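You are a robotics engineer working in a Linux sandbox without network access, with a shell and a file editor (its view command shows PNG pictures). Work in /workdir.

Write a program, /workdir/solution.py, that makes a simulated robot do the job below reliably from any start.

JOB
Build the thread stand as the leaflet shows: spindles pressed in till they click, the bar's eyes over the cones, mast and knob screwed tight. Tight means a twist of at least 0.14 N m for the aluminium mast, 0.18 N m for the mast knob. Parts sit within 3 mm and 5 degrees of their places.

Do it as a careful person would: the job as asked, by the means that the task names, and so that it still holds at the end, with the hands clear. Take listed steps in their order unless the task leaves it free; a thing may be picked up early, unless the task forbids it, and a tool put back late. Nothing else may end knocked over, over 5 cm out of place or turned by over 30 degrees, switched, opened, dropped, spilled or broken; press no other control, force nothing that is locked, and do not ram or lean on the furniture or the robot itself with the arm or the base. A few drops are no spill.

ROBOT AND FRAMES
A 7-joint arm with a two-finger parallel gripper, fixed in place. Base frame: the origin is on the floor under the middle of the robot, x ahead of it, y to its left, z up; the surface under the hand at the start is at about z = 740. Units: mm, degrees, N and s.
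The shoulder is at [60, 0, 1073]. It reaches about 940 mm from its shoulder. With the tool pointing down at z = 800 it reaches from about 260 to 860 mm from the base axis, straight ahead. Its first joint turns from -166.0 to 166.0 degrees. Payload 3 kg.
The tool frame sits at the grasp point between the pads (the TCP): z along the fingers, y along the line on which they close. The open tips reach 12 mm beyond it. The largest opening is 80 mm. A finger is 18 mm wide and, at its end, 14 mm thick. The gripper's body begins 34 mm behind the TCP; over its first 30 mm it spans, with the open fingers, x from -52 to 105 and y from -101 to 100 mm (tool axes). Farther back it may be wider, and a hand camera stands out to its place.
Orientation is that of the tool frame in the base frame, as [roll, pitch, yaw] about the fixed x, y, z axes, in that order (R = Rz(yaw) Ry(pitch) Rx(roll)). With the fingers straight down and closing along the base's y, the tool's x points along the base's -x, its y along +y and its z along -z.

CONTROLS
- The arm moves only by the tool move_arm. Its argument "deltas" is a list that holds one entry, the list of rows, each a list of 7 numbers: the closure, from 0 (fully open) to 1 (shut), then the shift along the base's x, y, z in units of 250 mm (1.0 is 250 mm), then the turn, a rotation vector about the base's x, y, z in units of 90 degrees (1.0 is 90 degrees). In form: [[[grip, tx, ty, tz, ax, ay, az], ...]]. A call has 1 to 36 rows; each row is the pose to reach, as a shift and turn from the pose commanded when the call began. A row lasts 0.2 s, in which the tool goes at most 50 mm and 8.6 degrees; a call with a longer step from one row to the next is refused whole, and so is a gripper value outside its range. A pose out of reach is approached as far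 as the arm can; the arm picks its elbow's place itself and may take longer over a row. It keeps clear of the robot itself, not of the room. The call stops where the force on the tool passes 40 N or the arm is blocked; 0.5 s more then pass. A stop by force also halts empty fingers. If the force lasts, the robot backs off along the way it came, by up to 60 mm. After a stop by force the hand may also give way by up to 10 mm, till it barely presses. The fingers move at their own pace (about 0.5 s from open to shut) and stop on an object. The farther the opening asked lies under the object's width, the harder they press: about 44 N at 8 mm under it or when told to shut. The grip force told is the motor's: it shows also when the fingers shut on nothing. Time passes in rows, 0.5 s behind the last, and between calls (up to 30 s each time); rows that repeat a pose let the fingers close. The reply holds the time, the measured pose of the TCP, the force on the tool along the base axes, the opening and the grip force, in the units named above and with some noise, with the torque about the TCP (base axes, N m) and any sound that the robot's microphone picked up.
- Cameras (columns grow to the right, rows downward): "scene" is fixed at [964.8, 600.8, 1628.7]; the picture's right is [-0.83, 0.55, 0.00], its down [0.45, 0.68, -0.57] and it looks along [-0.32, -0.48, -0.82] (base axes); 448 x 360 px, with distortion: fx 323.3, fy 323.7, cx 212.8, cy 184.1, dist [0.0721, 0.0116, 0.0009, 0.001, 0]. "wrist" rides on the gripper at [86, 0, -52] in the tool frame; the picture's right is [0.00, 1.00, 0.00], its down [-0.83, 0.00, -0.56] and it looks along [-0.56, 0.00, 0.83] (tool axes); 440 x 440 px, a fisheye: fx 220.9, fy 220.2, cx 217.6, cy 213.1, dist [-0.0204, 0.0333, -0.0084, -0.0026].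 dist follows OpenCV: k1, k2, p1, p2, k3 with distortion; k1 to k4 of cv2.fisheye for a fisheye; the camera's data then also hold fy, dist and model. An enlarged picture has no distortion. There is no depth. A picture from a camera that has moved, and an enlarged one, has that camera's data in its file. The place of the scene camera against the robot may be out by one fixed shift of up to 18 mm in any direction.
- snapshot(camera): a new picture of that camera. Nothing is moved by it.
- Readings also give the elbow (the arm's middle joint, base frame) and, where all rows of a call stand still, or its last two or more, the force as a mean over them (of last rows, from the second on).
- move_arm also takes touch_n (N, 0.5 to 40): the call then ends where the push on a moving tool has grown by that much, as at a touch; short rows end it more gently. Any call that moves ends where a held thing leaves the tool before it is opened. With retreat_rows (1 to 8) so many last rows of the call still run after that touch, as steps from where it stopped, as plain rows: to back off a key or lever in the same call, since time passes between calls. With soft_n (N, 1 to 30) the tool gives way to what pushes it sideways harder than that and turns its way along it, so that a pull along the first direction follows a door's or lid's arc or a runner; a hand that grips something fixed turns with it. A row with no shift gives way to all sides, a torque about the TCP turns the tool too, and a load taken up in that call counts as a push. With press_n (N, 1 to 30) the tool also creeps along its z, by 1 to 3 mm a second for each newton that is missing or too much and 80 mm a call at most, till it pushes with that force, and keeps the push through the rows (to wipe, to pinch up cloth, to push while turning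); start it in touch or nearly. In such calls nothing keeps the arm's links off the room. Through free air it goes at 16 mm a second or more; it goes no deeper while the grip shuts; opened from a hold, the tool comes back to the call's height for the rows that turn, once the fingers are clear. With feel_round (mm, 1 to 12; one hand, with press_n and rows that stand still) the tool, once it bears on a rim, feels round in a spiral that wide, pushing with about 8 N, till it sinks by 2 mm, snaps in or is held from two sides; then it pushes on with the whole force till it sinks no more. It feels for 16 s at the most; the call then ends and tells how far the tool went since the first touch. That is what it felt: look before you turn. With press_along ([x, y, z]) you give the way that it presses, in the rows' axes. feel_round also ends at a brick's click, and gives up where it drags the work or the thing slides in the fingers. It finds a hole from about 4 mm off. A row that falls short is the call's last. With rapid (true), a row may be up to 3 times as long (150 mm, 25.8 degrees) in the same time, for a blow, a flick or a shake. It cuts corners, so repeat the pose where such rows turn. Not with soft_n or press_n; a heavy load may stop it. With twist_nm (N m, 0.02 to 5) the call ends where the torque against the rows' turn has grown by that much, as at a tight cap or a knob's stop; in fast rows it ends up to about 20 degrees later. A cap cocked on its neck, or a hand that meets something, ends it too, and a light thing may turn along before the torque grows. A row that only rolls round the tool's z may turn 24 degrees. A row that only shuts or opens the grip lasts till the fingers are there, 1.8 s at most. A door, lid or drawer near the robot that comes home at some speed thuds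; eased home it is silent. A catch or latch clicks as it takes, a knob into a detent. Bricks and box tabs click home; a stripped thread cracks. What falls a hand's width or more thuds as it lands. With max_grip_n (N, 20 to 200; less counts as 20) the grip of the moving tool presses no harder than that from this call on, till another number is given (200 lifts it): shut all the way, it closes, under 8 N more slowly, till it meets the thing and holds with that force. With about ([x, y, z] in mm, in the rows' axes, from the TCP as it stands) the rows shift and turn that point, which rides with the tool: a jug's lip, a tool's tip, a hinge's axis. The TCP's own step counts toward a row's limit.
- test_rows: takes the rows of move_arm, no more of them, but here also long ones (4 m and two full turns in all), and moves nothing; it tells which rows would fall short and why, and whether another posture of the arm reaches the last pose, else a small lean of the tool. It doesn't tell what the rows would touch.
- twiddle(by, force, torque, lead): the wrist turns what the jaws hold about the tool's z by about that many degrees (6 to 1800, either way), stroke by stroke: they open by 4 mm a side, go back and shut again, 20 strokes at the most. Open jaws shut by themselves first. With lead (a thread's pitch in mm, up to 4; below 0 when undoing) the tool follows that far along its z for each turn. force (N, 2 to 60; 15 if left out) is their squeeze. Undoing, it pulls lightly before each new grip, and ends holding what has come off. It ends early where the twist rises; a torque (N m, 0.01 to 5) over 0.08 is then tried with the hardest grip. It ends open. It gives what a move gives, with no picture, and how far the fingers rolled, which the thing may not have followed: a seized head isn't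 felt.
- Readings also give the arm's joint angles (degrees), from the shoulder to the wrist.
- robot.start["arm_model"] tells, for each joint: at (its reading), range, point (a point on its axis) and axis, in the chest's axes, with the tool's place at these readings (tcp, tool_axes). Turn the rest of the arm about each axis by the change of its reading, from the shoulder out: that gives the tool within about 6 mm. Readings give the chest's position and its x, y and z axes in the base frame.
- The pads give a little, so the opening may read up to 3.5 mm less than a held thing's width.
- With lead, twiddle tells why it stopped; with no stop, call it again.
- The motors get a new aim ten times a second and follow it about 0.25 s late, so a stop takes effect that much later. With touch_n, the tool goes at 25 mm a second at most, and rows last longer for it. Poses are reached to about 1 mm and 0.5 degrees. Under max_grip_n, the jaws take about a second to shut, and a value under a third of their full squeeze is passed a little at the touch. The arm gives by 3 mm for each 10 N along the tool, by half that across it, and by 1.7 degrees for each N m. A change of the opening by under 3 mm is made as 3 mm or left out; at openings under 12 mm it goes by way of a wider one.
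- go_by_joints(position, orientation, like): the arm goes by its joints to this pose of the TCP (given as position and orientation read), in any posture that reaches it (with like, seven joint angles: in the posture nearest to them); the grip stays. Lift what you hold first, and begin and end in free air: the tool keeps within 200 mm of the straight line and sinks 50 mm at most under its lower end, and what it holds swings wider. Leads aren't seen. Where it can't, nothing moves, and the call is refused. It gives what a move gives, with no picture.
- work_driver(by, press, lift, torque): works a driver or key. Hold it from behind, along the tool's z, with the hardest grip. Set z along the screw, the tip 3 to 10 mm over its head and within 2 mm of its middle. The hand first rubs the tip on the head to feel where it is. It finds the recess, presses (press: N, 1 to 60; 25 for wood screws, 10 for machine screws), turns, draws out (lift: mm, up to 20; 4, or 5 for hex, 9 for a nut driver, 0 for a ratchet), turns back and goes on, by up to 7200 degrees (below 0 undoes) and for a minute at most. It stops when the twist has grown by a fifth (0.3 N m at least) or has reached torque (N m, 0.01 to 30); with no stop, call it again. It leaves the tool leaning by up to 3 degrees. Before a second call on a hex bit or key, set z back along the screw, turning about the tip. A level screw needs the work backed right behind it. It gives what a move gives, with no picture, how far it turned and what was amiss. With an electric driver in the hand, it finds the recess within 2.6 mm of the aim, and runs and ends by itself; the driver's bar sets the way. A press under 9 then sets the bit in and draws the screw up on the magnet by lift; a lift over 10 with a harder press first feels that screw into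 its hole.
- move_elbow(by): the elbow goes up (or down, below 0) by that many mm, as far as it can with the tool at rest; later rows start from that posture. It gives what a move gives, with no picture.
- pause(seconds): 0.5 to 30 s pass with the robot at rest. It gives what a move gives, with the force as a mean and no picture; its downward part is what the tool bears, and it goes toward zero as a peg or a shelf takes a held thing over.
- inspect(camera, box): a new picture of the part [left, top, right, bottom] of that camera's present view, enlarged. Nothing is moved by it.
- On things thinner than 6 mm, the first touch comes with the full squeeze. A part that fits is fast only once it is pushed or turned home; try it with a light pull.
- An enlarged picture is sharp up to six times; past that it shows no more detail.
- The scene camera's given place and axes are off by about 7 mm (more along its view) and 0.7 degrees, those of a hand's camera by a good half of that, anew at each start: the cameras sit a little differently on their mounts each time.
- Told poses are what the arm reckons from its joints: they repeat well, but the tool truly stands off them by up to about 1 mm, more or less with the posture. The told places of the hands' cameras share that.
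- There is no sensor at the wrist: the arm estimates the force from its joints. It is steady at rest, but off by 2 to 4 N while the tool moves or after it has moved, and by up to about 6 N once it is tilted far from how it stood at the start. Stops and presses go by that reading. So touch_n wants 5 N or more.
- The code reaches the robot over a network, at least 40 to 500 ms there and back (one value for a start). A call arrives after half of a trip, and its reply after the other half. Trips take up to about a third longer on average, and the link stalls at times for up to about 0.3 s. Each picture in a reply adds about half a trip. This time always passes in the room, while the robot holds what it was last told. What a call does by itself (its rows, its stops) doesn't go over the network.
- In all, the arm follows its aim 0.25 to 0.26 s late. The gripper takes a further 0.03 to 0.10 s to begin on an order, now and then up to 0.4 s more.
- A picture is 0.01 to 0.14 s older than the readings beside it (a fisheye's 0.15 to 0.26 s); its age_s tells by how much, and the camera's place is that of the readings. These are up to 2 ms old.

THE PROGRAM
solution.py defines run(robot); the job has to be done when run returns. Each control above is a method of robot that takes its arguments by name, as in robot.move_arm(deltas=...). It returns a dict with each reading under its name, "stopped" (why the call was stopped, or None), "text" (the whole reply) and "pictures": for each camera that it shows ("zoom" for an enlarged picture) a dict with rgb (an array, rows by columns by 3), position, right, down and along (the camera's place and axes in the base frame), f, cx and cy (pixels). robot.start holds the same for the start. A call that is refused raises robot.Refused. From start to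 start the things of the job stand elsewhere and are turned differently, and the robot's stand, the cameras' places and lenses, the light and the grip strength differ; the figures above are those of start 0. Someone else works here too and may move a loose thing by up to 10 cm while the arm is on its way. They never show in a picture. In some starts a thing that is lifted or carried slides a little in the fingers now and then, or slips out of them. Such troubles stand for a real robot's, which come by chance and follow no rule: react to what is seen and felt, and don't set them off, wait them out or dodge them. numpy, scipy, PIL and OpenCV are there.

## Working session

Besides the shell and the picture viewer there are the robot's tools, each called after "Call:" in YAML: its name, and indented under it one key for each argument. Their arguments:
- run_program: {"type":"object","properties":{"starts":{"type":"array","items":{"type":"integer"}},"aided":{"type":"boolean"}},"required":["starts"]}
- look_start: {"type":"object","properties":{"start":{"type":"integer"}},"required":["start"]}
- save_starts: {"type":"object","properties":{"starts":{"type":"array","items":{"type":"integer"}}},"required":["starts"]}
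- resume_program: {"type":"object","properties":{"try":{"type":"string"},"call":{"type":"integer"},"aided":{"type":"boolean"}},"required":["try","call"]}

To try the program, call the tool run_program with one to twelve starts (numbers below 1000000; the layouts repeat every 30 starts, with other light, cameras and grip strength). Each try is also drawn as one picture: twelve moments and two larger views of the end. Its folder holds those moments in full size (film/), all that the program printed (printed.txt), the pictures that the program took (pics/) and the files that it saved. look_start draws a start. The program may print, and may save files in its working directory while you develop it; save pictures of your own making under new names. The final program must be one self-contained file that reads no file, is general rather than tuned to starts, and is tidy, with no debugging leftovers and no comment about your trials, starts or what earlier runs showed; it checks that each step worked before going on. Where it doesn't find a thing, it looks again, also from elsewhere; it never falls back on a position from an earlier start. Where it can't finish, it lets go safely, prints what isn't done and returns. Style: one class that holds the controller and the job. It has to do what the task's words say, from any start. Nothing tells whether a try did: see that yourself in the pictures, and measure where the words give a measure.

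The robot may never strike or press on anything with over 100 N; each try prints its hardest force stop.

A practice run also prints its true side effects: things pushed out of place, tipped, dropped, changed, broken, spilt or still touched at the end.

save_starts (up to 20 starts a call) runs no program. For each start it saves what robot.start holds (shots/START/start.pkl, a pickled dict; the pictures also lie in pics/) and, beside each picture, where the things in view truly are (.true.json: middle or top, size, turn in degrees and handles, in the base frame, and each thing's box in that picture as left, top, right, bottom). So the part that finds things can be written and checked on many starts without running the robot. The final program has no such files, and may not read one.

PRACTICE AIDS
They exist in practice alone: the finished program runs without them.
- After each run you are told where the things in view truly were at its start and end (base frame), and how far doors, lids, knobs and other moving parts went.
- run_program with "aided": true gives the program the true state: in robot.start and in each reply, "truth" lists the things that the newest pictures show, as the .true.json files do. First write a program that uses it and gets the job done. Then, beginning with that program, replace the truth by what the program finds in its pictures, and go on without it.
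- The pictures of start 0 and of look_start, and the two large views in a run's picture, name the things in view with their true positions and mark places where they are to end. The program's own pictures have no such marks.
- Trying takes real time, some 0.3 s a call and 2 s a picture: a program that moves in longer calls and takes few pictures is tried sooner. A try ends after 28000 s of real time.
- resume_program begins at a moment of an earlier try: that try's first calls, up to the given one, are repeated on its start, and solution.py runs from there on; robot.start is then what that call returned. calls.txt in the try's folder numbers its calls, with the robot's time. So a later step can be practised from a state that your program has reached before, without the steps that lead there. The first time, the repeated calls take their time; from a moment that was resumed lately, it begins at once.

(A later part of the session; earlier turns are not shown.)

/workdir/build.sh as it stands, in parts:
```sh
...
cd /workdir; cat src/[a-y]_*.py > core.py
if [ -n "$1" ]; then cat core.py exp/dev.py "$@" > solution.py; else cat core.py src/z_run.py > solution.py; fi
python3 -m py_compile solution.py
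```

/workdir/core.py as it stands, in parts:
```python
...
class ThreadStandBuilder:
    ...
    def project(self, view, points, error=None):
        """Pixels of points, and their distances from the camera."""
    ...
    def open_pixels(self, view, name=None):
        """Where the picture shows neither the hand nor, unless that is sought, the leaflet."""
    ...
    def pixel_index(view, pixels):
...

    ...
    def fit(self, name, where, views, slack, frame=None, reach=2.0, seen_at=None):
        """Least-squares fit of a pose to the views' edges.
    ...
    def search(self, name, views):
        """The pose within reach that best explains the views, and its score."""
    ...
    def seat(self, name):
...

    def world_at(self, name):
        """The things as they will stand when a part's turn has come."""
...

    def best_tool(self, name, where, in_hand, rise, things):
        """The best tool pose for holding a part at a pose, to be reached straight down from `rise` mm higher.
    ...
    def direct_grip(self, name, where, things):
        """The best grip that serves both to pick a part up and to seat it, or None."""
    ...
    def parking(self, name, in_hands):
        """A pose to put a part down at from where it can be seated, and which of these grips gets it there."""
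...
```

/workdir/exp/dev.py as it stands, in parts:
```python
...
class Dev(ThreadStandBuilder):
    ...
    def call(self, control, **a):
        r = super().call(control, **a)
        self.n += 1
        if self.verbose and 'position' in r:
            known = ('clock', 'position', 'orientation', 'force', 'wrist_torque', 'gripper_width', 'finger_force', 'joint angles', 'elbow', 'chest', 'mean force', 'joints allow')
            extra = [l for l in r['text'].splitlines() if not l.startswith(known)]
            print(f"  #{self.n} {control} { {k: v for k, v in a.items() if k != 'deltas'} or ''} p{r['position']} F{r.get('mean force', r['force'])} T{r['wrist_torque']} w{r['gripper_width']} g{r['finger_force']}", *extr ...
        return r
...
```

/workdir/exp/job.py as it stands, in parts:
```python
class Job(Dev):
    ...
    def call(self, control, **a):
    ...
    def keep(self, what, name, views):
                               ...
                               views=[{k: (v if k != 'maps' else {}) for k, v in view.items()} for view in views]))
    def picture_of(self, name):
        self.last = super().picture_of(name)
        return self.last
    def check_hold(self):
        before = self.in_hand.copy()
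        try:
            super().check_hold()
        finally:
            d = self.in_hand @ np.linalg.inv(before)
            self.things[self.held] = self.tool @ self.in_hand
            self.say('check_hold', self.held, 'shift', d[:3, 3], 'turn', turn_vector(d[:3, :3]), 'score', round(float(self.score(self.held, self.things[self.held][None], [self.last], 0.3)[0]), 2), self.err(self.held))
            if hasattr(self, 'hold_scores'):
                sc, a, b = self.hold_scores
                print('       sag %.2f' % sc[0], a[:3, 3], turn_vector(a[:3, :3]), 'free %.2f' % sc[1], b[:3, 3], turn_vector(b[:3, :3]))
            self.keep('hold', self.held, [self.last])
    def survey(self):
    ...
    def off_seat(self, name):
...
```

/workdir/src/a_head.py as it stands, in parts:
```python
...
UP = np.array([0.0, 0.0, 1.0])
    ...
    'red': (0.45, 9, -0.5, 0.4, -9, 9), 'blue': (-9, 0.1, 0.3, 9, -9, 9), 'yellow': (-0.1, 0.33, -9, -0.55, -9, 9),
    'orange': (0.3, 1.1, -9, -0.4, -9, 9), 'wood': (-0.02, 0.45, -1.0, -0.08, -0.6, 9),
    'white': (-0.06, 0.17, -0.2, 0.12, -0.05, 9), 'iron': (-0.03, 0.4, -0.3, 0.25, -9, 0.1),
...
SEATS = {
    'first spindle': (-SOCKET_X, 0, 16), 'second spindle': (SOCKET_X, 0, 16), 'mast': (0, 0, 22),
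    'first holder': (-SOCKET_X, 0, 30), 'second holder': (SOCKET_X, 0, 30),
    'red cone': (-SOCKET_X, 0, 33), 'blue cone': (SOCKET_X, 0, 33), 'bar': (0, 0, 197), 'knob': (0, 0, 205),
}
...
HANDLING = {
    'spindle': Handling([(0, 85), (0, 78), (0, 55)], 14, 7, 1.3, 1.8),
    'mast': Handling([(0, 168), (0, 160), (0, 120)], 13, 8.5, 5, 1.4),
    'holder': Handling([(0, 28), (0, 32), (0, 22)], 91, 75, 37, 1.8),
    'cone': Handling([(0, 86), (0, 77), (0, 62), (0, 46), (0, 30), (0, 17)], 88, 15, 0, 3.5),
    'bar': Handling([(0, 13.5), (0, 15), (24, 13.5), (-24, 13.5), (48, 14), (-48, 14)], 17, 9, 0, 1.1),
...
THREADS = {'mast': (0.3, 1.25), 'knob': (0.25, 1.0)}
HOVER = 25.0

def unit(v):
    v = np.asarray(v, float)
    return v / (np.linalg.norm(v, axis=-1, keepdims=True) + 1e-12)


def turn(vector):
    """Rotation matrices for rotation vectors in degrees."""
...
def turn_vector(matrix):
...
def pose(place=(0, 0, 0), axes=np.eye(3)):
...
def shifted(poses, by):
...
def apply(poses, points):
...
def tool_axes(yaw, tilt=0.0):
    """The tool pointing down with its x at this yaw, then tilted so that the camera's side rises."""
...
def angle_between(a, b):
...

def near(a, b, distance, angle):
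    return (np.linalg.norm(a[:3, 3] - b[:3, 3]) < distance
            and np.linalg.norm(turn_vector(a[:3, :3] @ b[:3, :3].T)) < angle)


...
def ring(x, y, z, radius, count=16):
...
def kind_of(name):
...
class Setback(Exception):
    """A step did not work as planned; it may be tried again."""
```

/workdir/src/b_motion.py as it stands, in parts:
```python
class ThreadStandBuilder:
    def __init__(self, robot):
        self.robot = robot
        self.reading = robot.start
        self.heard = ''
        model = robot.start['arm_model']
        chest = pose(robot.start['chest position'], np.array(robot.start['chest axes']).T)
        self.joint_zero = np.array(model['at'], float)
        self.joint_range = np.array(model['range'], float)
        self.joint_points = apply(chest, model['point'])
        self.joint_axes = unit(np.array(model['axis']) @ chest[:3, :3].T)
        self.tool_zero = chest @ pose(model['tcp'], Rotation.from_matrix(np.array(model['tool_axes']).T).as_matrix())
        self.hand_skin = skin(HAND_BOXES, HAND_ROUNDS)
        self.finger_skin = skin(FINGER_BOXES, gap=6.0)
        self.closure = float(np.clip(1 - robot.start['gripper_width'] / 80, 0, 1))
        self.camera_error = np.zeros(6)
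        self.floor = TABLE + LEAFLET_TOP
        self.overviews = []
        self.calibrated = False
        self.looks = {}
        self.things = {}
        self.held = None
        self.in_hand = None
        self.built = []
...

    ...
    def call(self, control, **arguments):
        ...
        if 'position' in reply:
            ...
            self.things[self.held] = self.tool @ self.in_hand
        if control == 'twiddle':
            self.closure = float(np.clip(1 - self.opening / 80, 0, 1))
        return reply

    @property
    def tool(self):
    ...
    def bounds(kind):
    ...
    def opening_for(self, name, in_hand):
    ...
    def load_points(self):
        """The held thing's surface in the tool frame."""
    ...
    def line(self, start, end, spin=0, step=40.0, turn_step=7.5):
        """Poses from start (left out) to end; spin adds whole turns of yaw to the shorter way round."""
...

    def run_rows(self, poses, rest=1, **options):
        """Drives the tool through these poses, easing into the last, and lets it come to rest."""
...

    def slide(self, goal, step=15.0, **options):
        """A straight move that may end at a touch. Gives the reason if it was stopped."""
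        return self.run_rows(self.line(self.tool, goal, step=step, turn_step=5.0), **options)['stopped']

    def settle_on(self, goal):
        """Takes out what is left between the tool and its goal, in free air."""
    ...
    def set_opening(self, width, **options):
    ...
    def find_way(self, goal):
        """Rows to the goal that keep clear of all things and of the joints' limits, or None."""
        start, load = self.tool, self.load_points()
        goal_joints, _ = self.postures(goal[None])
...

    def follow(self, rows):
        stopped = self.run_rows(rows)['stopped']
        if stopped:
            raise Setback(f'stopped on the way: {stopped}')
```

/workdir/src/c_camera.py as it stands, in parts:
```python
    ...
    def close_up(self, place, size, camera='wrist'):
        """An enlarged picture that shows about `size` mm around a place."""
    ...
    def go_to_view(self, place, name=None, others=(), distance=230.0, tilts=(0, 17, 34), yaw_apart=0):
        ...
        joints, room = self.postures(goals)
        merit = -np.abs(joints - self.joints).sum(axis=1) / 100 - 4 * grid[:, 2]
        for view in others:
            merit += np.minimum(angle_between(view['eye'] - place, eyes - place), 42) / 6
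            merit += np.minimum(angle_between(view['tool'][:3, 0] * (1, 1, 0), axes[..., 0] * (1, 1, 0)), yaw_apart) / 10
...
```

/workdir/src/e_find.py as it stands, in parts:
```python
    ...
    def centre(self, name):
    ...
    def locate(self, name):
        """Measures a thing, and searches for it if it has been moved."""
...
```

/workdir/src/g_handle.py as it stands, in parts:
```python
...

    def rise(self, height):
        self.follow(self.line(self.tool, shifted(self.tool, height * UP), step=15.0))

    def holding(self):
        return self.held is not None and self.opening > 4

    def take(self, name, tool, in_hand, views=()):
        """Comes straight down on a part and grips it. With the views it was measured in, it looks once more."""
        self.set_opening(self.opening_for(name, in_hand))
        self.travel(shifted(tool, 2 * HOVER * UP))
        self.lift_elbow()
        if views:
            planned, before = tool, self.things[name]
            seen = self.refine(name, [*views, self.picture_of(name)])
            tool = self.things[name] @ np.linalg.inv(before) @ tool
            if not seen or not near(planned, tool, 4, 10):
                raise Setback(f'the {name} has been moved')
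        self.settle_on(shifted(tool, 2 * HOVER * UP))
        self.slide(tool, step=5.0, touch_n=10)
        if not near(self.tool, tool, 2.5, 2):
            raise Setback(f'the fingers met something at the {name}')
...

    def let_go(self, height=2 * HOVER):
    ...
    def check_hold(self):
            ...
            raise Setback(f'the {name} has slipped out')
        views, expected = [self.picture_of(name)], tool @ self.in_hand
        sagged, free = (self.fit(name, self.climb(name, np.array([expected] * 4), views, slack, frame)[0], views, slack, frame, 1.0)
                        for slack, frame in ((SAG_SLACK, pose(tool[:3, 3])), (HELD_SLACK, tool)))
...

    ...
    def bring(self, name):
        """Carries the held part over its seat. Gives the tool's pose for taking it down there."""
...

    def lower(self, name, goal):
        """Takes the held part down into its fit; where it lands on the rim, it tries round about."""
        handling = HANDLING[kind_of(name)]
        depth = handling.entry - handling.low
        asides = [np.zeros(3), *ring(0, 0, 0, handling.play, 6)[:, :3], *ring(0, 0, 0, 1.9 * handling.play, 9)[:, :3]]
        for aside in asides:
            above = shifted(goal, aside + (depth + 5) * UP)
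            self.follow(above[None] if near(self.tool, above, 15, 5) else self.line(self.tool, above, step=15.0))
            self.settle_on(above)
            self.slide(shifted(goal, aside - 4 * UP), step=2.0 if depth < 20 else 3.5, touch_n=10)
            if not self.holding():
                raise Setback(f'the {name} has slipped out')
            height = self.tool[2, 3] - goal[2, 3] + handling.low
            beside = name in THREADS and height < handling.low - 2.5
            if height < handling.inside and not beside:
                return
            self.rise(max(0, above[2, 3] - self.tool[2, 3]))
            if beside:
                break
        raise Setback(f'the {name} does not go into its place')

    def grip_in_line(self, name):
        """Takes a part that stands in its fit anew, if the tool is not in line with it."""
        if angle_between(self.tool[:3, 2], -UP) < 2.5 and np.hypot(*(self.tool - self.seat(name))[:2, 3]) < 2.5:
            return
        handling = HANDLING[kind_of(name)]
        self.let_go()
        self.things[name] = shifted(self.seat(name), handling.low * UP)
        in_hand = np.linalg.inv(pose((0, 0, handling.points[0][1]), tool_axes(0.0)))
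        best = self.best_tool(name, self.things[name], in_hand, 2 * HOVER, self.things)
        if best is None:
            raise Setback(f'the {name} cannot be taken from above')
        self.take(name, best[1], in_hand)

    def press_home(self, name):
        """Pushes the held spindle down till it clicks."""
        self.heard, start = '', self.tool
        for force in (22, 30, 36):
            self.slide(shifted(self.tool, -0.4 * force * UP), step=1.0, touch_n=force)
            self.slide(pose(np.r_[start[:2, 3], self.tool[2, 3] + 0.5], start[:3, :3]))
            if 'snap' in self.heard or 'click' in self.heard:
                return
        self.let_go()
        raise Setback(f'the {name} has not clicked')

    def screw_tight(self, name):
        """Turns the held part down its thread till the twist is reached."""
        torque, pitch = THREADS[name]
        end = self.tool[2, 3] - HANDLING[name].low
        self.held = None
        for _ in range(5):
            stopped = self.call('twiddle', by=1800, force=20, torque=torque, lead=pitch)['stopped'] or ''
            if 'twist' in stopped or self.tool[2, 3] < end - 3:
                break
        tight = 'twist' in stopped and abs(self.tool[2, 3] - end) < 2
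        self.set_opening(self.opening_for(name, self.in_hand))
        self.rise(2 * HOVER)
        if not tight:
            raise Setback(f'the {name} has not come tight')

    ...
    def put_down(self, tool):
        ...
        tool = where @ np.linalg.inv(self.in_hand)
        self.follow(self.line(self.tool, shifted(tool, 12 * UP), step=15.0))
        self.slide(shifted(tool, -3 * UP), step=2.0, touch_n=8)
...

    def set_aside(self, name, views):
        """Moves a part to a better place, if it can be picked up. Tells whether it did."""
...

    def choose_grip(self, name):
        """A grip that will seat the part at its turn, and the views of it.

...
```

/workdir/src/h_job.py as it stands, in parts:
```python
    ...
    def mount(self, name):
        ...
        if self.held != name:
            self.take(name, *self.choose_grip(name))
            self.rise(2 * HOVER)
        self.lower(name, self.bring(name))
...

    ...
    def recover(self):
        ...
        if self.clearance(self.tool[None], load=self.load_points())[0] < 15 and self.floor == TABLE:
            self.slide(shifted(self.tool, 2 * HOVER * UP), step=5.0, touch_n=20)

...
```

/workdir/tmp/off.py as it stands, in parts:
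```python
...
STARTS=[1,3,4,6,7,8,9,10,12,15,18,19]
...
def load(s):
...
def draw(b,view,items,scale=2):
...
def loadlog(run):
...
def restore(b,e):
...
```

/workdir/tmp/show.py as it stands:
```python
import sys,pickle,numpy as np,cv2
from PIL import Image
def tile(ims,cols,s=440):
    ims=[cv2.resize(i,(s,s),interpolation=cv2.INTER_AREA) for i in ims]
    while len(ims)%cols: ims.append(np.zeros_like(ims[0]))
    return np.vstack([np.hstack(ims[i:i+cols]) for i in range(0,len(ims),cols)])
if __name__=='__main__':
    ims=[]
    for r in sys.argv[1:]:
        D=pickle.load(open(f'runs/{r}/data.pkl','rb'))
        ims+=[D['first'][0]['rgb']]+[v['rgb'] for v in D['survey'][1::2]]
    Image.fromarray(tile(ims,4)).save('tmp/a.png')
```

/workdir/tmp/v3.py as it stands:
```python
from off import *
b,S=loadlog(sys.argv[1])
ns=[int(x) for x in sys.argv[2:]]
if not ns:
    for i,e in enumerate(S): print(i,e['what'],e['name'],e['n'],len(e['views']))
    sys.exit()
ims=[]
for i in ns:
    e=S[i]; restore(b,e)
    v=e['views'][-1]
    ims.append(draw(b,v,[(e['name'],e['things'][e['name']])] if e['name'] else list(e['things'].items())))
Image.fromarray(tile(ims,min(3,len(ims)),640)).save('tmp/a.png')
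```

```bash
cd /workdir && cat > tmp/v5.py <<'EOF'
from off import *
b,S=loadlog(sys.argv[1])
ims=[]
for e in S:
    if e['what']=='hold' and (len(sys.argv)<3 or kind_of(e['name']) in sys.argv[2:]):
        restore(b,e); v=e['views'][0]
        ims.append(draw(b,v,[(e['name'],e['things'][e['name']])],2))
Image.fromarray(tile(ims,3,640)).save('tmp/a.png')
EOF
python3 tmp/v5.py 013 holder cone bar knob
```

```text
(no output)
```

View /workdir/tmp/a.png

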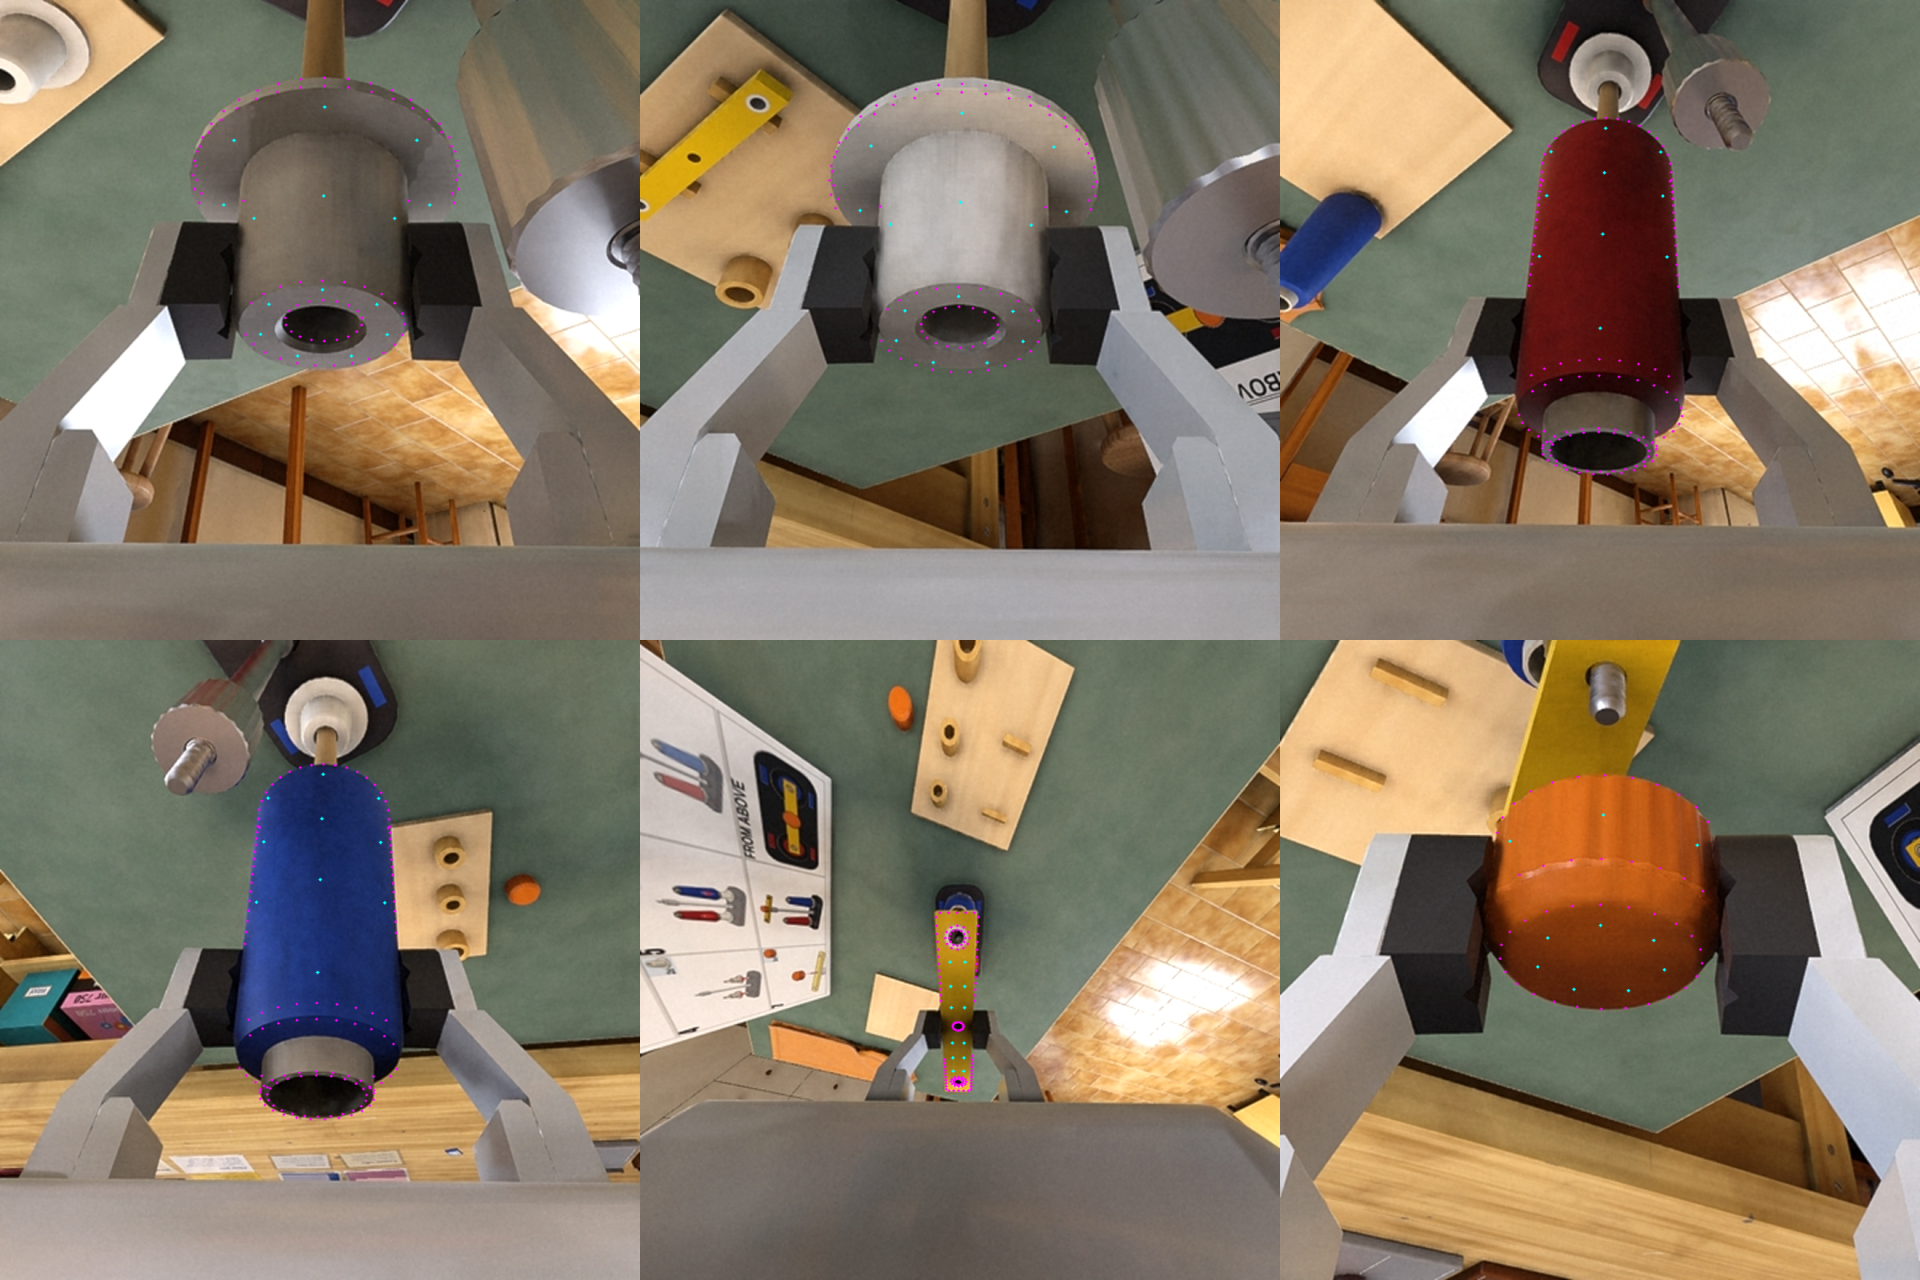

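```bash
cd /workdir
cat > tmp/c1.py <<'EOF'
from off import *
for s in STARTS:
    b,D=load(s); T=D['T']; W=pickle.load(open(f'/workdir/tmp/w{s}.pkl','rb'))
    th=W['things'] if isinstance(W,dict) and 'things' in W else W
    if isinstance(th,tuple): th=th[0]
    out={}
    for v in D['survey'][1::2]:
        logs=np.log(cv2.GaussianBlur(v['rgb'].astype(np.float32),(0,0),0.7)+8); light=logs.mean(2); light=light-np.median(light[b.open_pixels(v,'leaflet')])
        val=np.dstack([logs[...,0]-logs[...,1],logs[...,2]-logs[...,1],light])
        def smp(k,P):
            px,_=b.project(v,np.atleast_2d(P)); at=b.pixel_index(v,px); ok=b.open_pixels(v)[at]
            out.setdefault(k,[]).extend(val[at][ok])
        smp('knob',np.array(T['knob']['centre'])+[0,0,6])
        smp('board',apply(th['rack'],[(60,-40,8),(80,0,8),(20,0,8)]))
        smp('socket',apply(th['rack'],ring(62,45,28,13,8)[:,:3]))
        smp('bar',apply(th['bar'],[(20,0,8),(-20,0,8)]))
        out.setdefault('med',[]).append(np.median(val[b.open_pixels(v)],axis=0))
    print(s,' '.join(f"{k}{np.median(x,axis=0)}" for k,x in out.items() if len(x)))
EOF
python3 tmp/c1.py
```

```text
1 knob[ 0.6  -1.14 -0.14] board[ 0.13 -0.29  0.41] socket[ 0.18 -0.47  0.16] bar[ 0.17 -1.72  0.04] med[-0.15 -0.14  0.  ]
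3 knob[ 0.56 -1.05 -0.16] board[ 0.11 -0.22  0.4 ] socket[ 0.21 -0.43  0.11] bar[ 0.05 -0.87  0.24] med[-0.09 -0.13  0.  ]
4 knob[ 0.4  -0.69  0.03] board[ 0.05 -0.25  0.41] socket[ 0.19 -0.41  0.1 ] bar[ 0.03 -0.75  0.26] med[-0.07 -0.18  0.  ]
6 knob[ 0.5  -0.88 -0.05] board[ 0.12 -0.23  0.4 ] socket[ 0.17 -0.37  0.12] bar[ 0.06 -1.04  0.19] med[-0.14 -0.1   0.  ]
7 knob[ 0.65 -1.28 -0.29] board[ 0.16 -0.33  0.32] socket[ 0.23 -0.52  0.04] bar[ 0.2  -1.79 -0.01] med[-0.1  -0.18  0.  ]
8 knob[ 0.69 -1.31 -0.16] board[ 0.22 -0.37  0.4 ] socket[ 0.32 -0.6   0.02] bar[ 0.24 -1.89 -0.03] med[-0.05 -0.19  0.  ]
9 knob[ 0.62 -1.1  -0.14] board[ 0.16 -0.25  0.46] socket[ 0.21 -0.39  0.19] bar[ 0.16 -1.7   0.  ] med[-0.1 -0.1  0. ]
10 knob[ 0.63 -1.15 -0.17] board[ 0.17 -0.3   0.43] socket[ 0.22 -0.42  0.17] bar[ 0.19 -1.52  0.09] med[-0.09 -0.15  0.  ]
12 knob[ 0.67 -1.25 -0.39] board[ 0.16 -0.29  0.38] socket[ 0.22 -0.44  0.14] bar[ 0.21 -1.91 -0.1 ] med[-0.09 -0.15  0.  ]
15 knob[ 0.65 -1.29 -0.19] board[ 0.15 -0.31  0.46] socket[ 0.2  -0.47  0.26] bar[ 0.19 -1.75  0.07] med[-0.14 -0.16  0.  ]
18 knob[ 0.67 -1.1  -0.2 ] board[ 0.2  -0.31  0.39] socket[ 0.24 -0.43  0.18] bar[ 0.23 -1.42  0.1 ] med[-0.07 -0.15  0.  ]
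19 knob[ 0.65 -1.14 -0.1 ] board[ 0.22 -0.36  0.39] socket[ 0.26 -0.52  0.19] bar[ 0.24 -1.76 -0.  ] med[-0.05 -0.19  0.  ]
```

```bash
cd /workdir && cat > tmp/ed.py <<'EOF'
def sub(f, a, b):
    f='/workdir/'+f
    s=open(f).read(); assert s.count(a)==1,(f,a,s.count(a)); open(f,'w').write(s.replace(a,b))
def method(f, name, text):
    """replace (or with text='' delete) a method"""
    import re
    f='/workdir/'+f
    s=open(f).read()
    m=re.search(r'(    @\w+\n)?    def %s\(.*?(?=\n\n    (?:@|def |# ---)|\n*\Z)'%name, s, re.S)
    assert m,(f,name)
    text=text.strip('\n')
    s=s[:m.start()]+text+s[m.end():] if text else s[:m.start()]+s[m.end()+2:]
    open(f,'w').write(s)
EOF
python3 - <<'EOF'
import sys; sys.path.insert(0,'/workdir/tmp')
from ed import *
B='src/b_motion.py'; G='src/g_handle.py'; H='src/h_job.py'; A='src/a_head.py'; E='src/e_find.py'
sub(B,"        self.heard = ''\n        model","        self.aim = self.tool\n        self.heard = ''\n        model")
sub(B,"""        if control == 'twiddle':
            self.closure = float(np.clip(1 - self.opening / 80, 0, 1))
""","""        if control == 'twiddle':
            self.closure = float(np.clip(1 - self.opening / 80, 0, 1))
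        if control == 'twiddle' or reply.get('stopped') or 'press_n' in arguments:
            self.aim = self.tool
""")
sub(B,"def unit(v)","def unit(v)") if False else None
sub(A,"def near(a, b","""def between(a, b, part):
    \"\"\"Poses that lie these parts of the way from a to b.\"\"\"
    part = np.asarray(part, float)[..., None]
    return pose(a[:3, 3] + part * (b - a)[:3, 3], turn(part * turn_vector(b[:3, :3] @ a[:3, :3].T)) @ a[:3, :3])


def near(a, b""")
method(B,'run_rows','''
    def run_rows(self, poses, **options):
        """Drives the tool through these poses, easing into the last. Gives the reason if it was stopped.

        Rows count from the pose last commanded, which is kept in self.aim and checked against the readings.
        """
        if not options:
            before = poses[-2] if len(poses) > 1 else self.aim
            poses = np.concatenate([poses[:-1], between(before, poses[-1], [0.6, 0.85, 0.95, 0.985, 1.0])])
        poses = np.concatenate([poses, poses[-1:]])
        for chunk in np.array_split(poses, 1 + len(poses) // 20):
            rows = np.c_[np.full(len(chunk), self.closure), (chunk - self.aim)[:, :3, 3] / 250,
                         turn_vector(chunk[:, :3, :3] @ self.aim[:3, :3].T) / 90]
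            stopped = self.call('move_arm', deltas=[rows.tolist()], **options)['stopped']
            if stopped:
                return stopped
            self.aim = chunk[-1]
        if np.linalg.norm(self.reading['force']) < 4.5:
            self.aim = between(self.aim, self.tool, 0.25 if near(self.aim, self.tool, 1.8, 0.8) else 0.9)
        return None
''')
method(B,'slide','''
    def slide(self, goal, step=15.0, **options):
        """A straight move that may end at a touch. Gives the reason if it was stopped."""
        return self.run_rows(self.line(self.aim, goal, step=step, turn_step=5.0), **options)
''')
method(B,'settle_on','')
method(B,'follow','''
    def follow(self, rows):
        stopped = self.run_rows(rows)
        if stopped:
            raise Setback(f'stopped on the way: {stopped}')
''')
sub(B,"start, load = self.tool, self.load_points()","start, load = self.aim, self.load_points()")

method(G,'rise','''
    def rise(self, height):
        self.follow(self.line(self.aim, shifted(self.aim, height * UP), step=15.0))

    def lift(self):
        """Lifts the gripped part out of where it is, unless it is fast or bears something else."""
        start, name = self.aim, self.held
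        on_stand = np.hypot(*(self.things[name] - self.seat(name))[:2, 3]) < 12
        height = 2 * HOVER + on_stand * HANDLING[kind_of(name)].entry
        if self.slide(shifted(start, height * UP), step=5.0, touch_n=12) and self.holding():
            self.slide(start, step=2.0, touch_n=12)
            self.let_go()
            raise Setback(f'the {name} does not come loose')
        if not self.holding():
            raise Setback(f'the {name} has slipped out')
''')
sub(G,"""        self.settle_on(shifted(tool, 2 * HOVER * UP))
        self.slide(tool, step=5.0, touch_n=10)
""","""        self.slide(shifted(tool, 1.6 * HOVER * UP))
        self.slide(tool, step=5.0, touch_n=10)
""")
sub(G,"""        views, expected = [self.picture_of(name)], tool @ self.in_hand
""","""        expected = tool @ self.in_hand
        views = [self.close_up(tool[:3, 3], 80)]
        if np.ptp(self.bounds(kind_of(name)), axis=0).max() > 60:
            views.append(self.close_up(apply(expected, [(0, 0, 10)])[0], 220 if name == 'bar' else 90))
""")
method(G,'lower','''
    def lower(self, name, goal):
        """Takes the held part down into its fit; where it lands on the rim, it tries round about."""
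        handling = HANDLING[kind_of(name)]
        depth = handling.entry - handling.low
        asides = [np.zeros(3), *ring(0, 0, 0, handling.play, 6)[:, :3], *ring(0, 0, 0, 1.9 * handling.play, 9)[:, :3]]
        self.heard = ''

        def height():
            return self.tool[2, 3] - goal[2, 3] + handling.low
        for aside in asides:
            above = shifted(goal, aside + (depth + 6) * UP)
            self.follow(self.line(self.aim, above, step=15.0))
            self.slide(shifted(goal, aside - 4 * UP), step=2.0 if depth < 20 else 3.5, touch_n=10)
            if kind_of(name) == 'spindle' and height() > handling.inside and self.holding():
                self.call('move_arm', deltas=[[[self.closure] + [0.0] * 6] * 4], press_n=14, feel_round=4,
                          press_along=[0, 0, -1])
            if not self.holding():
                raise Setback(f'the {name} has slipped out')
            beside = name in THREADS and height() < handling.low - 2.5
            if height() < handling.inside and not beside:
                return
            self.rise(max(0, above[2, 3] - self.aim[2, 3]))
            if beside:
                break
        raise Setback(f'the {name} does not go into its place')
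''')
method(G,'grip_in_line','''
    def grip_in_line(self, name):
        """Has a part that stands in its fit in the fingers, with the tool in line with it."""
        if self.held:
            if angle_between(self.tool[:3, 2], -UP) < 2.5 and np.hypot(*(self.tool - self.seat(name))[:2, 3]) < 3:
                return
            self.let_go()
        self.things[name] = shifted(self.seat(name), (self.things[name] - self.seat(name))[2, 3] * UP)
        for x, z in HANDLING[kind_of(name)].points:
            in_hand = np.linalg.inv(pose((x, 0, z), tool_axes(0.0)))
            best = self.best_tool(name, self.things[name], in_hand, 2 * HOVER, self.things)
            if best:
                return self.take(name, best[1], in_hand)
        raise Setback(f'the {name} cannot be taken from above')
''')
method(G,'press_home','''
    def press_home(self, name):
        """Pushes the held spindle down till it clicks."""
        def clicked():
            return 'snap' in self.heard or 'click' in self.heard
        for force in (29, 36):
            if not clicked():
                self.slide(shifted(self.aim, -force * UP), step=2.0, touch_n=force)
        self.let_go()
        if not clicked():
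            raise Setback(f'the {name} has not clicked')
''')
method(G,'screw_tight','''
    def screw_tight(self, name):
        """Turns the held part down its thread till the twist is reached."""
        torque, pitch = THREADS[name]
        lowest = self.tool[2, 3] - HANDLING[name].low - 3
        self.held, stopped = None, ''
        for _ in range(5):
            if 'twist' not in stopped and self.tool[2, 3] > lowest:
                stopped = self.call('twiddle', by=1800, force=20, torque=torque, lead=pitch)['stopped'] or ''
        self.set_opening(self.opening_for(name, self.in_hand))
        self.rise(2 * HOVER)
        if 'twist' not in stopped:
            raise Setback(f'the {name} has not come tight')
''')
sub(G,"self.follow(self.line(self.tool, shifted(tool, 12 * UP), step=15.0))","self.follow(self.line(self.aim, shifted(tool, 12 * UP), step=15.0))")
sub(G,"""        self.rise(2 * HOVER)
        self.put_down(parking[1])""","""        self.lift()
        self.put_down(parking[1])""")
method(G,'choose_grip','''
    def choose_grip(self, name, views):
        """A grip that will seat the part at its turn, and the views in which it was last measured.

        Where there is none, the part is moved first, or else what is in the way.
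        """
        for _ in range(4):
            grip = self.direct_grip(name, self.things[name], self.world_at(name))
            if grip:
                return *grip[1:], views
            if not self.set_aside(name, views):
                others = [other for other in SEATS if other in self.things and other not in (name, *self.built)
                          and kind_of(other) not in ('spindle', 'mast')]
                others.sort(key=lambda other: np.linalg.norm(self.centre(other) - self.centre(name)))
                if not any(self.set_aside(other, self.locate(other)) for other in others[:2]):
                    break
            views = self.locate(name)
        raise Setback(f'the {name} cannot be gripped')
''')
method(H,'mount','''
    def entered(self, name):
        """Whether a part that has to be pressed or screwed home already stands in its fit."""
        miss = np.linalg.inv(self.seat(name)) @ self.things[name]
        return (np.hypot(*miss[:2, 3]) < 6 and angle_between(miss[:3, 2], UP) < 10
                and -4 < miss[2, 3] < HANDLING[kind_of(name)].entry and (name in THREADS or 'spindle' in name))

    def mount(self, name):
        """One step of the leaflet."""
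        kind = kind_of(name)
        if self.held != name:
            views = self.locate(name)
            if not self.entered(name):
                self.take(name, *self.choose_grip(name, views))
                self.lift()
        if self.held:
            self.lower(name, self.bring(name))
        if kind == 'spindle':
            self.grip_in_line(name)
            return self.press_home(name)
        if name in THREADS:
            self.grip_in_line(name)
            self.screw_tight(name)
        else:
            self.let_go(HANDLING[kind].entry - HANDLING[kind].low + HOVER)
        miss = self.off_seat(name)
        if miss is None or miss[0] > 2.8 or miss[1] > 3.5:
            raise Setback(f'the {name} does not sit in its place')
''')
sub(H,"            self.choose_grip(name)\n","            self.choose_grip(name, self.locate(name))\n")
sub(H,"self.slide(shifted(self.tool, 2 * HOVER * UP)","self.slide(shifted(self.aim, 2 * HOVER * UP)")
sub(A,"'orange': (0.3, 1.1, -9, -0.4, -9, 9)","'orange': (0.37, 1.1, -9, -0.55, -9, 9)")
sub('src/c_camera.py',"merit = -np.abs(joints - self.joints).sum(axis=1) / 100 - 4 * grid[:, 2]","merit = -np.abs(joints - self.joints).sum(axis=1) / 100 - 4 * grid[:, 2]\n        if name in SEATS:\n            merit -= grid[:, 1] / 15")
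sub('exp/job.py',"""    def picture_of(self, name):
        self.last = super().picture_of(name)
        return self.last
    def check_hold(self):
        before = self.in_hand.copy()""","""    def close_up(self, *a, **k):
        self.last = super().close_up(*a, **k)
        self.recent.append(self.last)
        return self.last
    recent = []
    def check_hold(self):
        before = self.in_hand.copy(); self.recent = []""")
sub('exp/job.py',"self.keep('hold', self.held, [self.last])","self.keep('hold', self.held, self.recent); self.saved[-1]['before'] = before; self.recent = []")
sub('exp/dev.py',"""p{r['position']} F""","""p{r['position']} d{np.round(np.array(r['position']) - self.aim[:3, 3] - (250 * np.array(a['deltas'][0][-1][1:4]) if 'deltas' in a and not r['stopped'] and 'press_n' not in a else 0), 1)} F""")
EOF
grep -n "settle_on" src/*.py; ./build.sh exp/job.py && echo ok
```

```text
ok
```

Call:
run_program:
  starts: [7,8]
  aided: true

```text
start 7: the program ran to its end; ended at 914 s after 273 calls; force stops 0; side effects: none; picture: runs/014_start7/film.png
truly, at the start (base frame, mm): oblong iron foot middle [542.0, 426.0, 757.0], turned -125.0 degrees; cone holder middle [803.0, 159.0, 764.0], turned -143.0 degrees; red thread cone middle [602.0, 243.0, 792.0], turned -42.0 degrees; cone holder middle [719.0, 90.0, 756.0], turned -18.0 degrees; blue thread cone middle [694.0, 206.0, 800.0], turned 1.0 degrees; thread guide bar middle [435.0, 640.0, 760.0], turned 157.0 degrees; wooden spindle middle [441.0, 540.0, 800.0], turned 157.0 degrees; wooden spindle middle [386.0, 564.0, 800.0], turned 157.0 degrees; aluminium mast middle [320.0, 592.0, 844.0], turned 157.0 degrees; mast knob middle [266.0, 587.0, 753.0], turned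 89.0 degrees; thread stand leaflet middle [334.0, 278.0, 873.0], turned 130.0 degrees; cone board middle [760.0, 251.0, 744.0], turned 135.0 degrees
truly, at the end (base frame, mm): oblong iron foot middle [542.0, 426.0, 757.0], turned -125.0 degrees; cone holder middle [509.0, 379.0, 786.0], turned -34.0 degrees; red thread cone middle [574.0, 473.0, 825.0], turned -72.0 degrees; cone holder middle [574.0, 473.0, 786.0], turned 26.0 degrees; blue thread cone middle [509.0, 379.0, 825.0], turned 145.0 degrees; thread guide bar middle [541.0, 426.0, 941.0], turned -125.0 degrees; wooden spindle middle [508.0, 379.0, 809.0], turned 155.0 degrees; aluminium mast middle [542.0, 426.0, 858.0], turned 130.0 degrees; mast knob middle [542.0, 426.0, 953.0], turned -141.0 degrees; thread stand leaflet middle [334.0, 278.0, 873.0], turned 130.0 degrees; mast board middle [394.0, 609.0, 754.0], turned 157.0 degrees
e 0.54 at [542.92 427.82 985.68] tilt 0.7 yaw -95.5 err [ 0.92  1.82 -1.32] true yaw 21.0
       sag 0.44 [-0.57 -0.45  0.24] [0.09 0.04 0.  ] free 0.54 [-1.93 -0.51  1.07] [ 0.12 -0.53 -0.01]
[715s cpu 64] lower knob [540.67 423.79 967.65] (array([-0.52,  0.17,  0.  ]), np.float64(-95.10007461050444)) foot at [541.35 425.71 757.5 ] tilt 0.0 yaw -125.1 err [-0.65 -0.29  0.5 ] true yaw -125.0
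  #260 move_arm  p[540.5, 423.4, 976.1] d[-0.2 -0.4 -0. ] F[0.5, 0.1, 1.7] T[-0.09, 0.12, 0.29] w29.0 g35.9
  #261 move_arm {'touch_n': 10} p[540.7, 423.7, 968.7] d[0. 0. 0.] F[-0.2, -0.8, 2.5] T[-0.07, -0.1, 0.05] w29.0 g36.3 stopped in row 8: the force on the tool changed by as much as was asked; the commanded pose now lies on the row's line, as far along as the tool got
  #262 twiddle {'by': 1800, 'force': 20, 'torque': 0.25, 'lead': 1.0} p[542.0, 425.8, 967.3] d[0. 0. 0.] F[0.6, -1.12, 0.46] T[0.11, -0.03, 0.12] w45.5 g0.0 fingers rolled: 1050.0 strokes: 7
  #263 twiddle {'by': 1800, 'force': 20, 'torque': 0.25, 'lead': 1.0} p[542.5, 425.7, 966.3] d[0. 0. 0.] F[0.99, -0.12, 0.18] T[0.02, 0.05, 0.15] w44.4 g0.1 fingers rolled: 890.0 strokes: 6
  #264 twiddle {'by': 1800, 'force': 20, 'torque': 0.25, 'lead': 1.0} p[541.8, 426.4, 964.2] d[0. 0. 0.] F[0.19, -0.92, -0.57] T[0.15, 0.07, 0.2] w44.7 g0.1 fingers rolled: 364.0 strokes: 5 stopped: the twist at the wrist rose to the torque asked for
  #265 move_arm  p[541.8, 426.3, 964.2] d[ 0.  -0.1  0. ] F[0.18, -0.89, -0.57] T[0.15, 0.08, 0.21] w44.7 g0.0
  #266 move_arm  p[542.2, 425.8, 1014.3] d[ 0.4 -0.6  0.1] F[1.8, -0.8, -1.8] T[0.05, 0.34, 0.25] w44.7 g0.0
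  #267 move_arm  p[551.3, 388.8, 1083.8] d[-0.   0.4 -0.2] F[-0.1, -0.2, -0.8] T[-0.11, 0.0, 0.26] w44.7 g0.0
  #268 inspect
[897s cpu 65] refine knob True [0.65] at [541.37 427.4  951.15] tilt 0.0 yaw -125.0 err [-0.63  1.4  -1.85] true yaw -141.0
  #269 move_arm  p[504.4, 417.1, 1082.2] d[ 0.3 -0.3  0.1] F[0.5, -1.0, 0.4] T[0.2, -0.02, 0.06] w44.7 g0.1
  #270 inspect
[903s cpu 65] refine knob True [0.62, 0.79] at [541.79 425.91 953.57] tilt 0.0 yaw -124.7 err [-0.21 -0.09  0.57] true yaw -141.0
[903s cpu 65] off_seat knob (np.float64(0.7481903993436613), np.float64(0.00011459665254114654))
  #271 move_arm  p[483.2, 389.1, 1092.2] d[-0.6  0.2  0.2] F[2.0, -0.7, 0.0] T[-0.02, 0.45, 0.46] w44.7 g0.1
  #272 move_arm  p[469.5, 369.6, 1098.7] d[-0.4  0.1 -0.1] F[0.5, -1.3, 0.8] T[-0.03, 0.24, 0.36] w44.7 g0.1
  #273 inspect
The thread stand is built.
[913s cpu 66] END

start 8: the program ran to its end; ended at 914 s after 292 calls; force stops 0; side effects: none; picture: runs/014_start8/film.png
truly, at the start (base frame, mm): oblong iron foot middle [696.0, -60.0, 757.0], turned -1.0 degrees; cone holder middle [684.0, -365.0, 761.0], turned -114.0 degrees; red thread cone middle [598.0, -327.0, 800.0], turned -146.0 degrees; cone holder middle [703.0, -167.0, 764.0], turned 62.0 degrees; blue thread cone middle [674.0, -250.0, 800.0], turned -100.0 degrees; thread guide bar middle [637.0, 257.0, 760.0], turned 89.0 degrees; wooden spindle middle [547.0, 213.0, 800.0], turned 89.0 degrees; wooden spindle middle [548.0, 273.0, 800.0], turned 89.0 degrees; aluminium mast middle [549.0, 345.0, 844.0], turned 89.0 degrees; mast knob middle [639.0, 359.0, 756.0], turned 89.0 degrees; thread stand leaflet middle [405.0, -80.0, 873.0], turned 100.0 degrees; cone board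 middle [664.0, -248.0, 744.0], turned 85.0 degrees
truly, at the end (base frame, mm): oblong iron foot middle [696.0, -60.0, 757.0], turned -1.0 degrees; cone holder middle [638.0, -59.0, 786.0], turned 105.0 degrees; red thread cone middle [638.0, -59.0, 825.0], turned -62.0 degrees; cone holder middle [754.0, -61.0, 786.0], turned 59.0 degrees; blue thread cone middle [753.0, -61.0, 825.0], turned -57.0 degrees; thread guide bar middle [696.0, -59.0, 941.0], turned -1.0 degrees; wooden spindle middle [638.0, -58.0, 809.0], turned 62.0 degrees; mast knob middle [696.0, -60.0, 953.0], turned 34.0 degrees; thread stand leaflet middle [405.0, -80.0, 873.0], turned 100.0 degrees; cone board middle [664.0, -248.0, 744.0], turned 85.0 degrees
knob shift [-0.   -0.    1.39] turn [ 0. -0.  0.] score 0.25 at [695.74 -59.09 985.83] tilt 0.1 yaw -76.6 err [-0.26 -0.09 -0.17] true yaw 32.0
       sag 0.48 [-1.1  -0.02  1.39] [0.04 0.05 0.  ] free 0.55 [-1.87  0.26  2.08] [ 0.84  1.32 -0.06]
[737s cpu 71] lower knob [695.86 -59.59 968.07] (array([-0., -0.,  0.]), np.float64(-76.39171066828858)) foot at [696.   -60.17 757.5 ] tilt 0.0 yaw -1.4 err [-0.   -0.17  0.5 ] true yaw -1.0
  #278 move_arm  p[696.0, -59.9, 976.9] d[ 0.1 -0.3  0.3] F[-0.2, -0.3, -0.2] T[0.07, -0.12, -0.04] w28.9 g22.9
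  #279 move_arm {'touch_n': 10} p[696.3, -59.4, 966.9] d[0.4 0.2 2.8] F[-2.4, 0.1, 5.3] T[0.05, -0.01, 0.09] w28.5 g23.6
  #280 twiddle {'by': 1800, 'force': 20, 'torque': 0.25, 'lead': 1.0} p[695.2, -60.2, 964.7] d[0. 0. 0.] F[0.95, -1.17, -0.49] T[0.17, 0.0, -0.05] w44.5 g0.0 fingers rolled: 1140.0 strokes: 7
  #281 twiddle {'by': 1800, 'force': 20, 'torque': 0.25, 'lead': 1.0} p[695.7, -59.1, 961.9] d[0. 0. 0.] F[-0.89, -0.44, 1.49] T[0.01, -0.1, -0.09] w44.5 g0.1 fingers rolled: 880.0 strokes: 6
  #282 twiddle {'by': 1800, 'force': 20, 'torque': 0.25, 'lead': 1.0} p[695.9, -59.3, 961.4] d[0. 0. 0.] F[0.58, 0.46, 0.23] T[-0.13, -0.02, 0.0] w44.8 g0.0 fingers rolled: 135.0 strokes: 3 stopped: the twist at the wrist rose to the torque asked for
  #283 move_arm  p[695.9, -59.3, 961.4] d[0. 0. 0.] F[0.63, 0.51, 0.23] T[-0.12, -0.03, 0.01] w44.8 g0.0
  #284 move_arm  p[695.4, -59.5, 1011.0] d[-0.5 -0.2 -0.4] F[0.0, 1.4, -0.7] T[-0.12, -0.11, -0.03] w44.8 g0.1
  #285 move_arm  p[658.9, -50.4, 1083.6] d[ 0.2 -0.2 -0.4] F[0.1, 0.0, 1.4] T[0.11, 0.01, -0.05] w44.8 g0.0
  #286 inspect
[895s cpu 72] refine knob True [0.82] at [696.9  -60.2  950.87] tilt 0.0 yaw -1.1 err [ 0.9  -0.2  -2.13] true yaw 34.0
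  #287 move_arm  p[706.9, -23.1, 1082.0] d[-0.  -0.2  0.1] F[-1.3, 0.1, 0.3] T[-0.04, -0.1, 0.0] w44.8 g0.0
  #288 inspect
[900s cpu 72] refine knob True [0.83, 0.74] at [695.65 -59.81 953.  ] tilt 0.0 yaw -0.9 err [-0.35  0.19 -0.  ] true yaw 34.0
[900s cpu 72] off_seat knob (np.float64(0.4978646733076637), np.float64(0.00011459665254114654))
  #289 move_arm  p[664.1, -33.7, 1088.4] d[-0.4  0.1  0.1] F[0.7, 0.9, 0.0] T[-0.1, 0.01, -0.06] w44.8 g0.1
  #290 move_arm  p[622.1, -44.8, 1094.7] d[ 0.  -0.1 -0.1] F[-0.5, 0.8, 0.6] T[0.04, -0.22, -0.12] w44.8 g0.0
  #291 move_arm  p[596.0, -51.5, 1098.7] d[ 0.4 -0.  -0.1] F[0.6, 2.7, -0.7] T[-0.07, -0.1, -0.25] w44.8 g0.0
  #292 inspect
The thread stand is built.
[913s cpu 73] END
```

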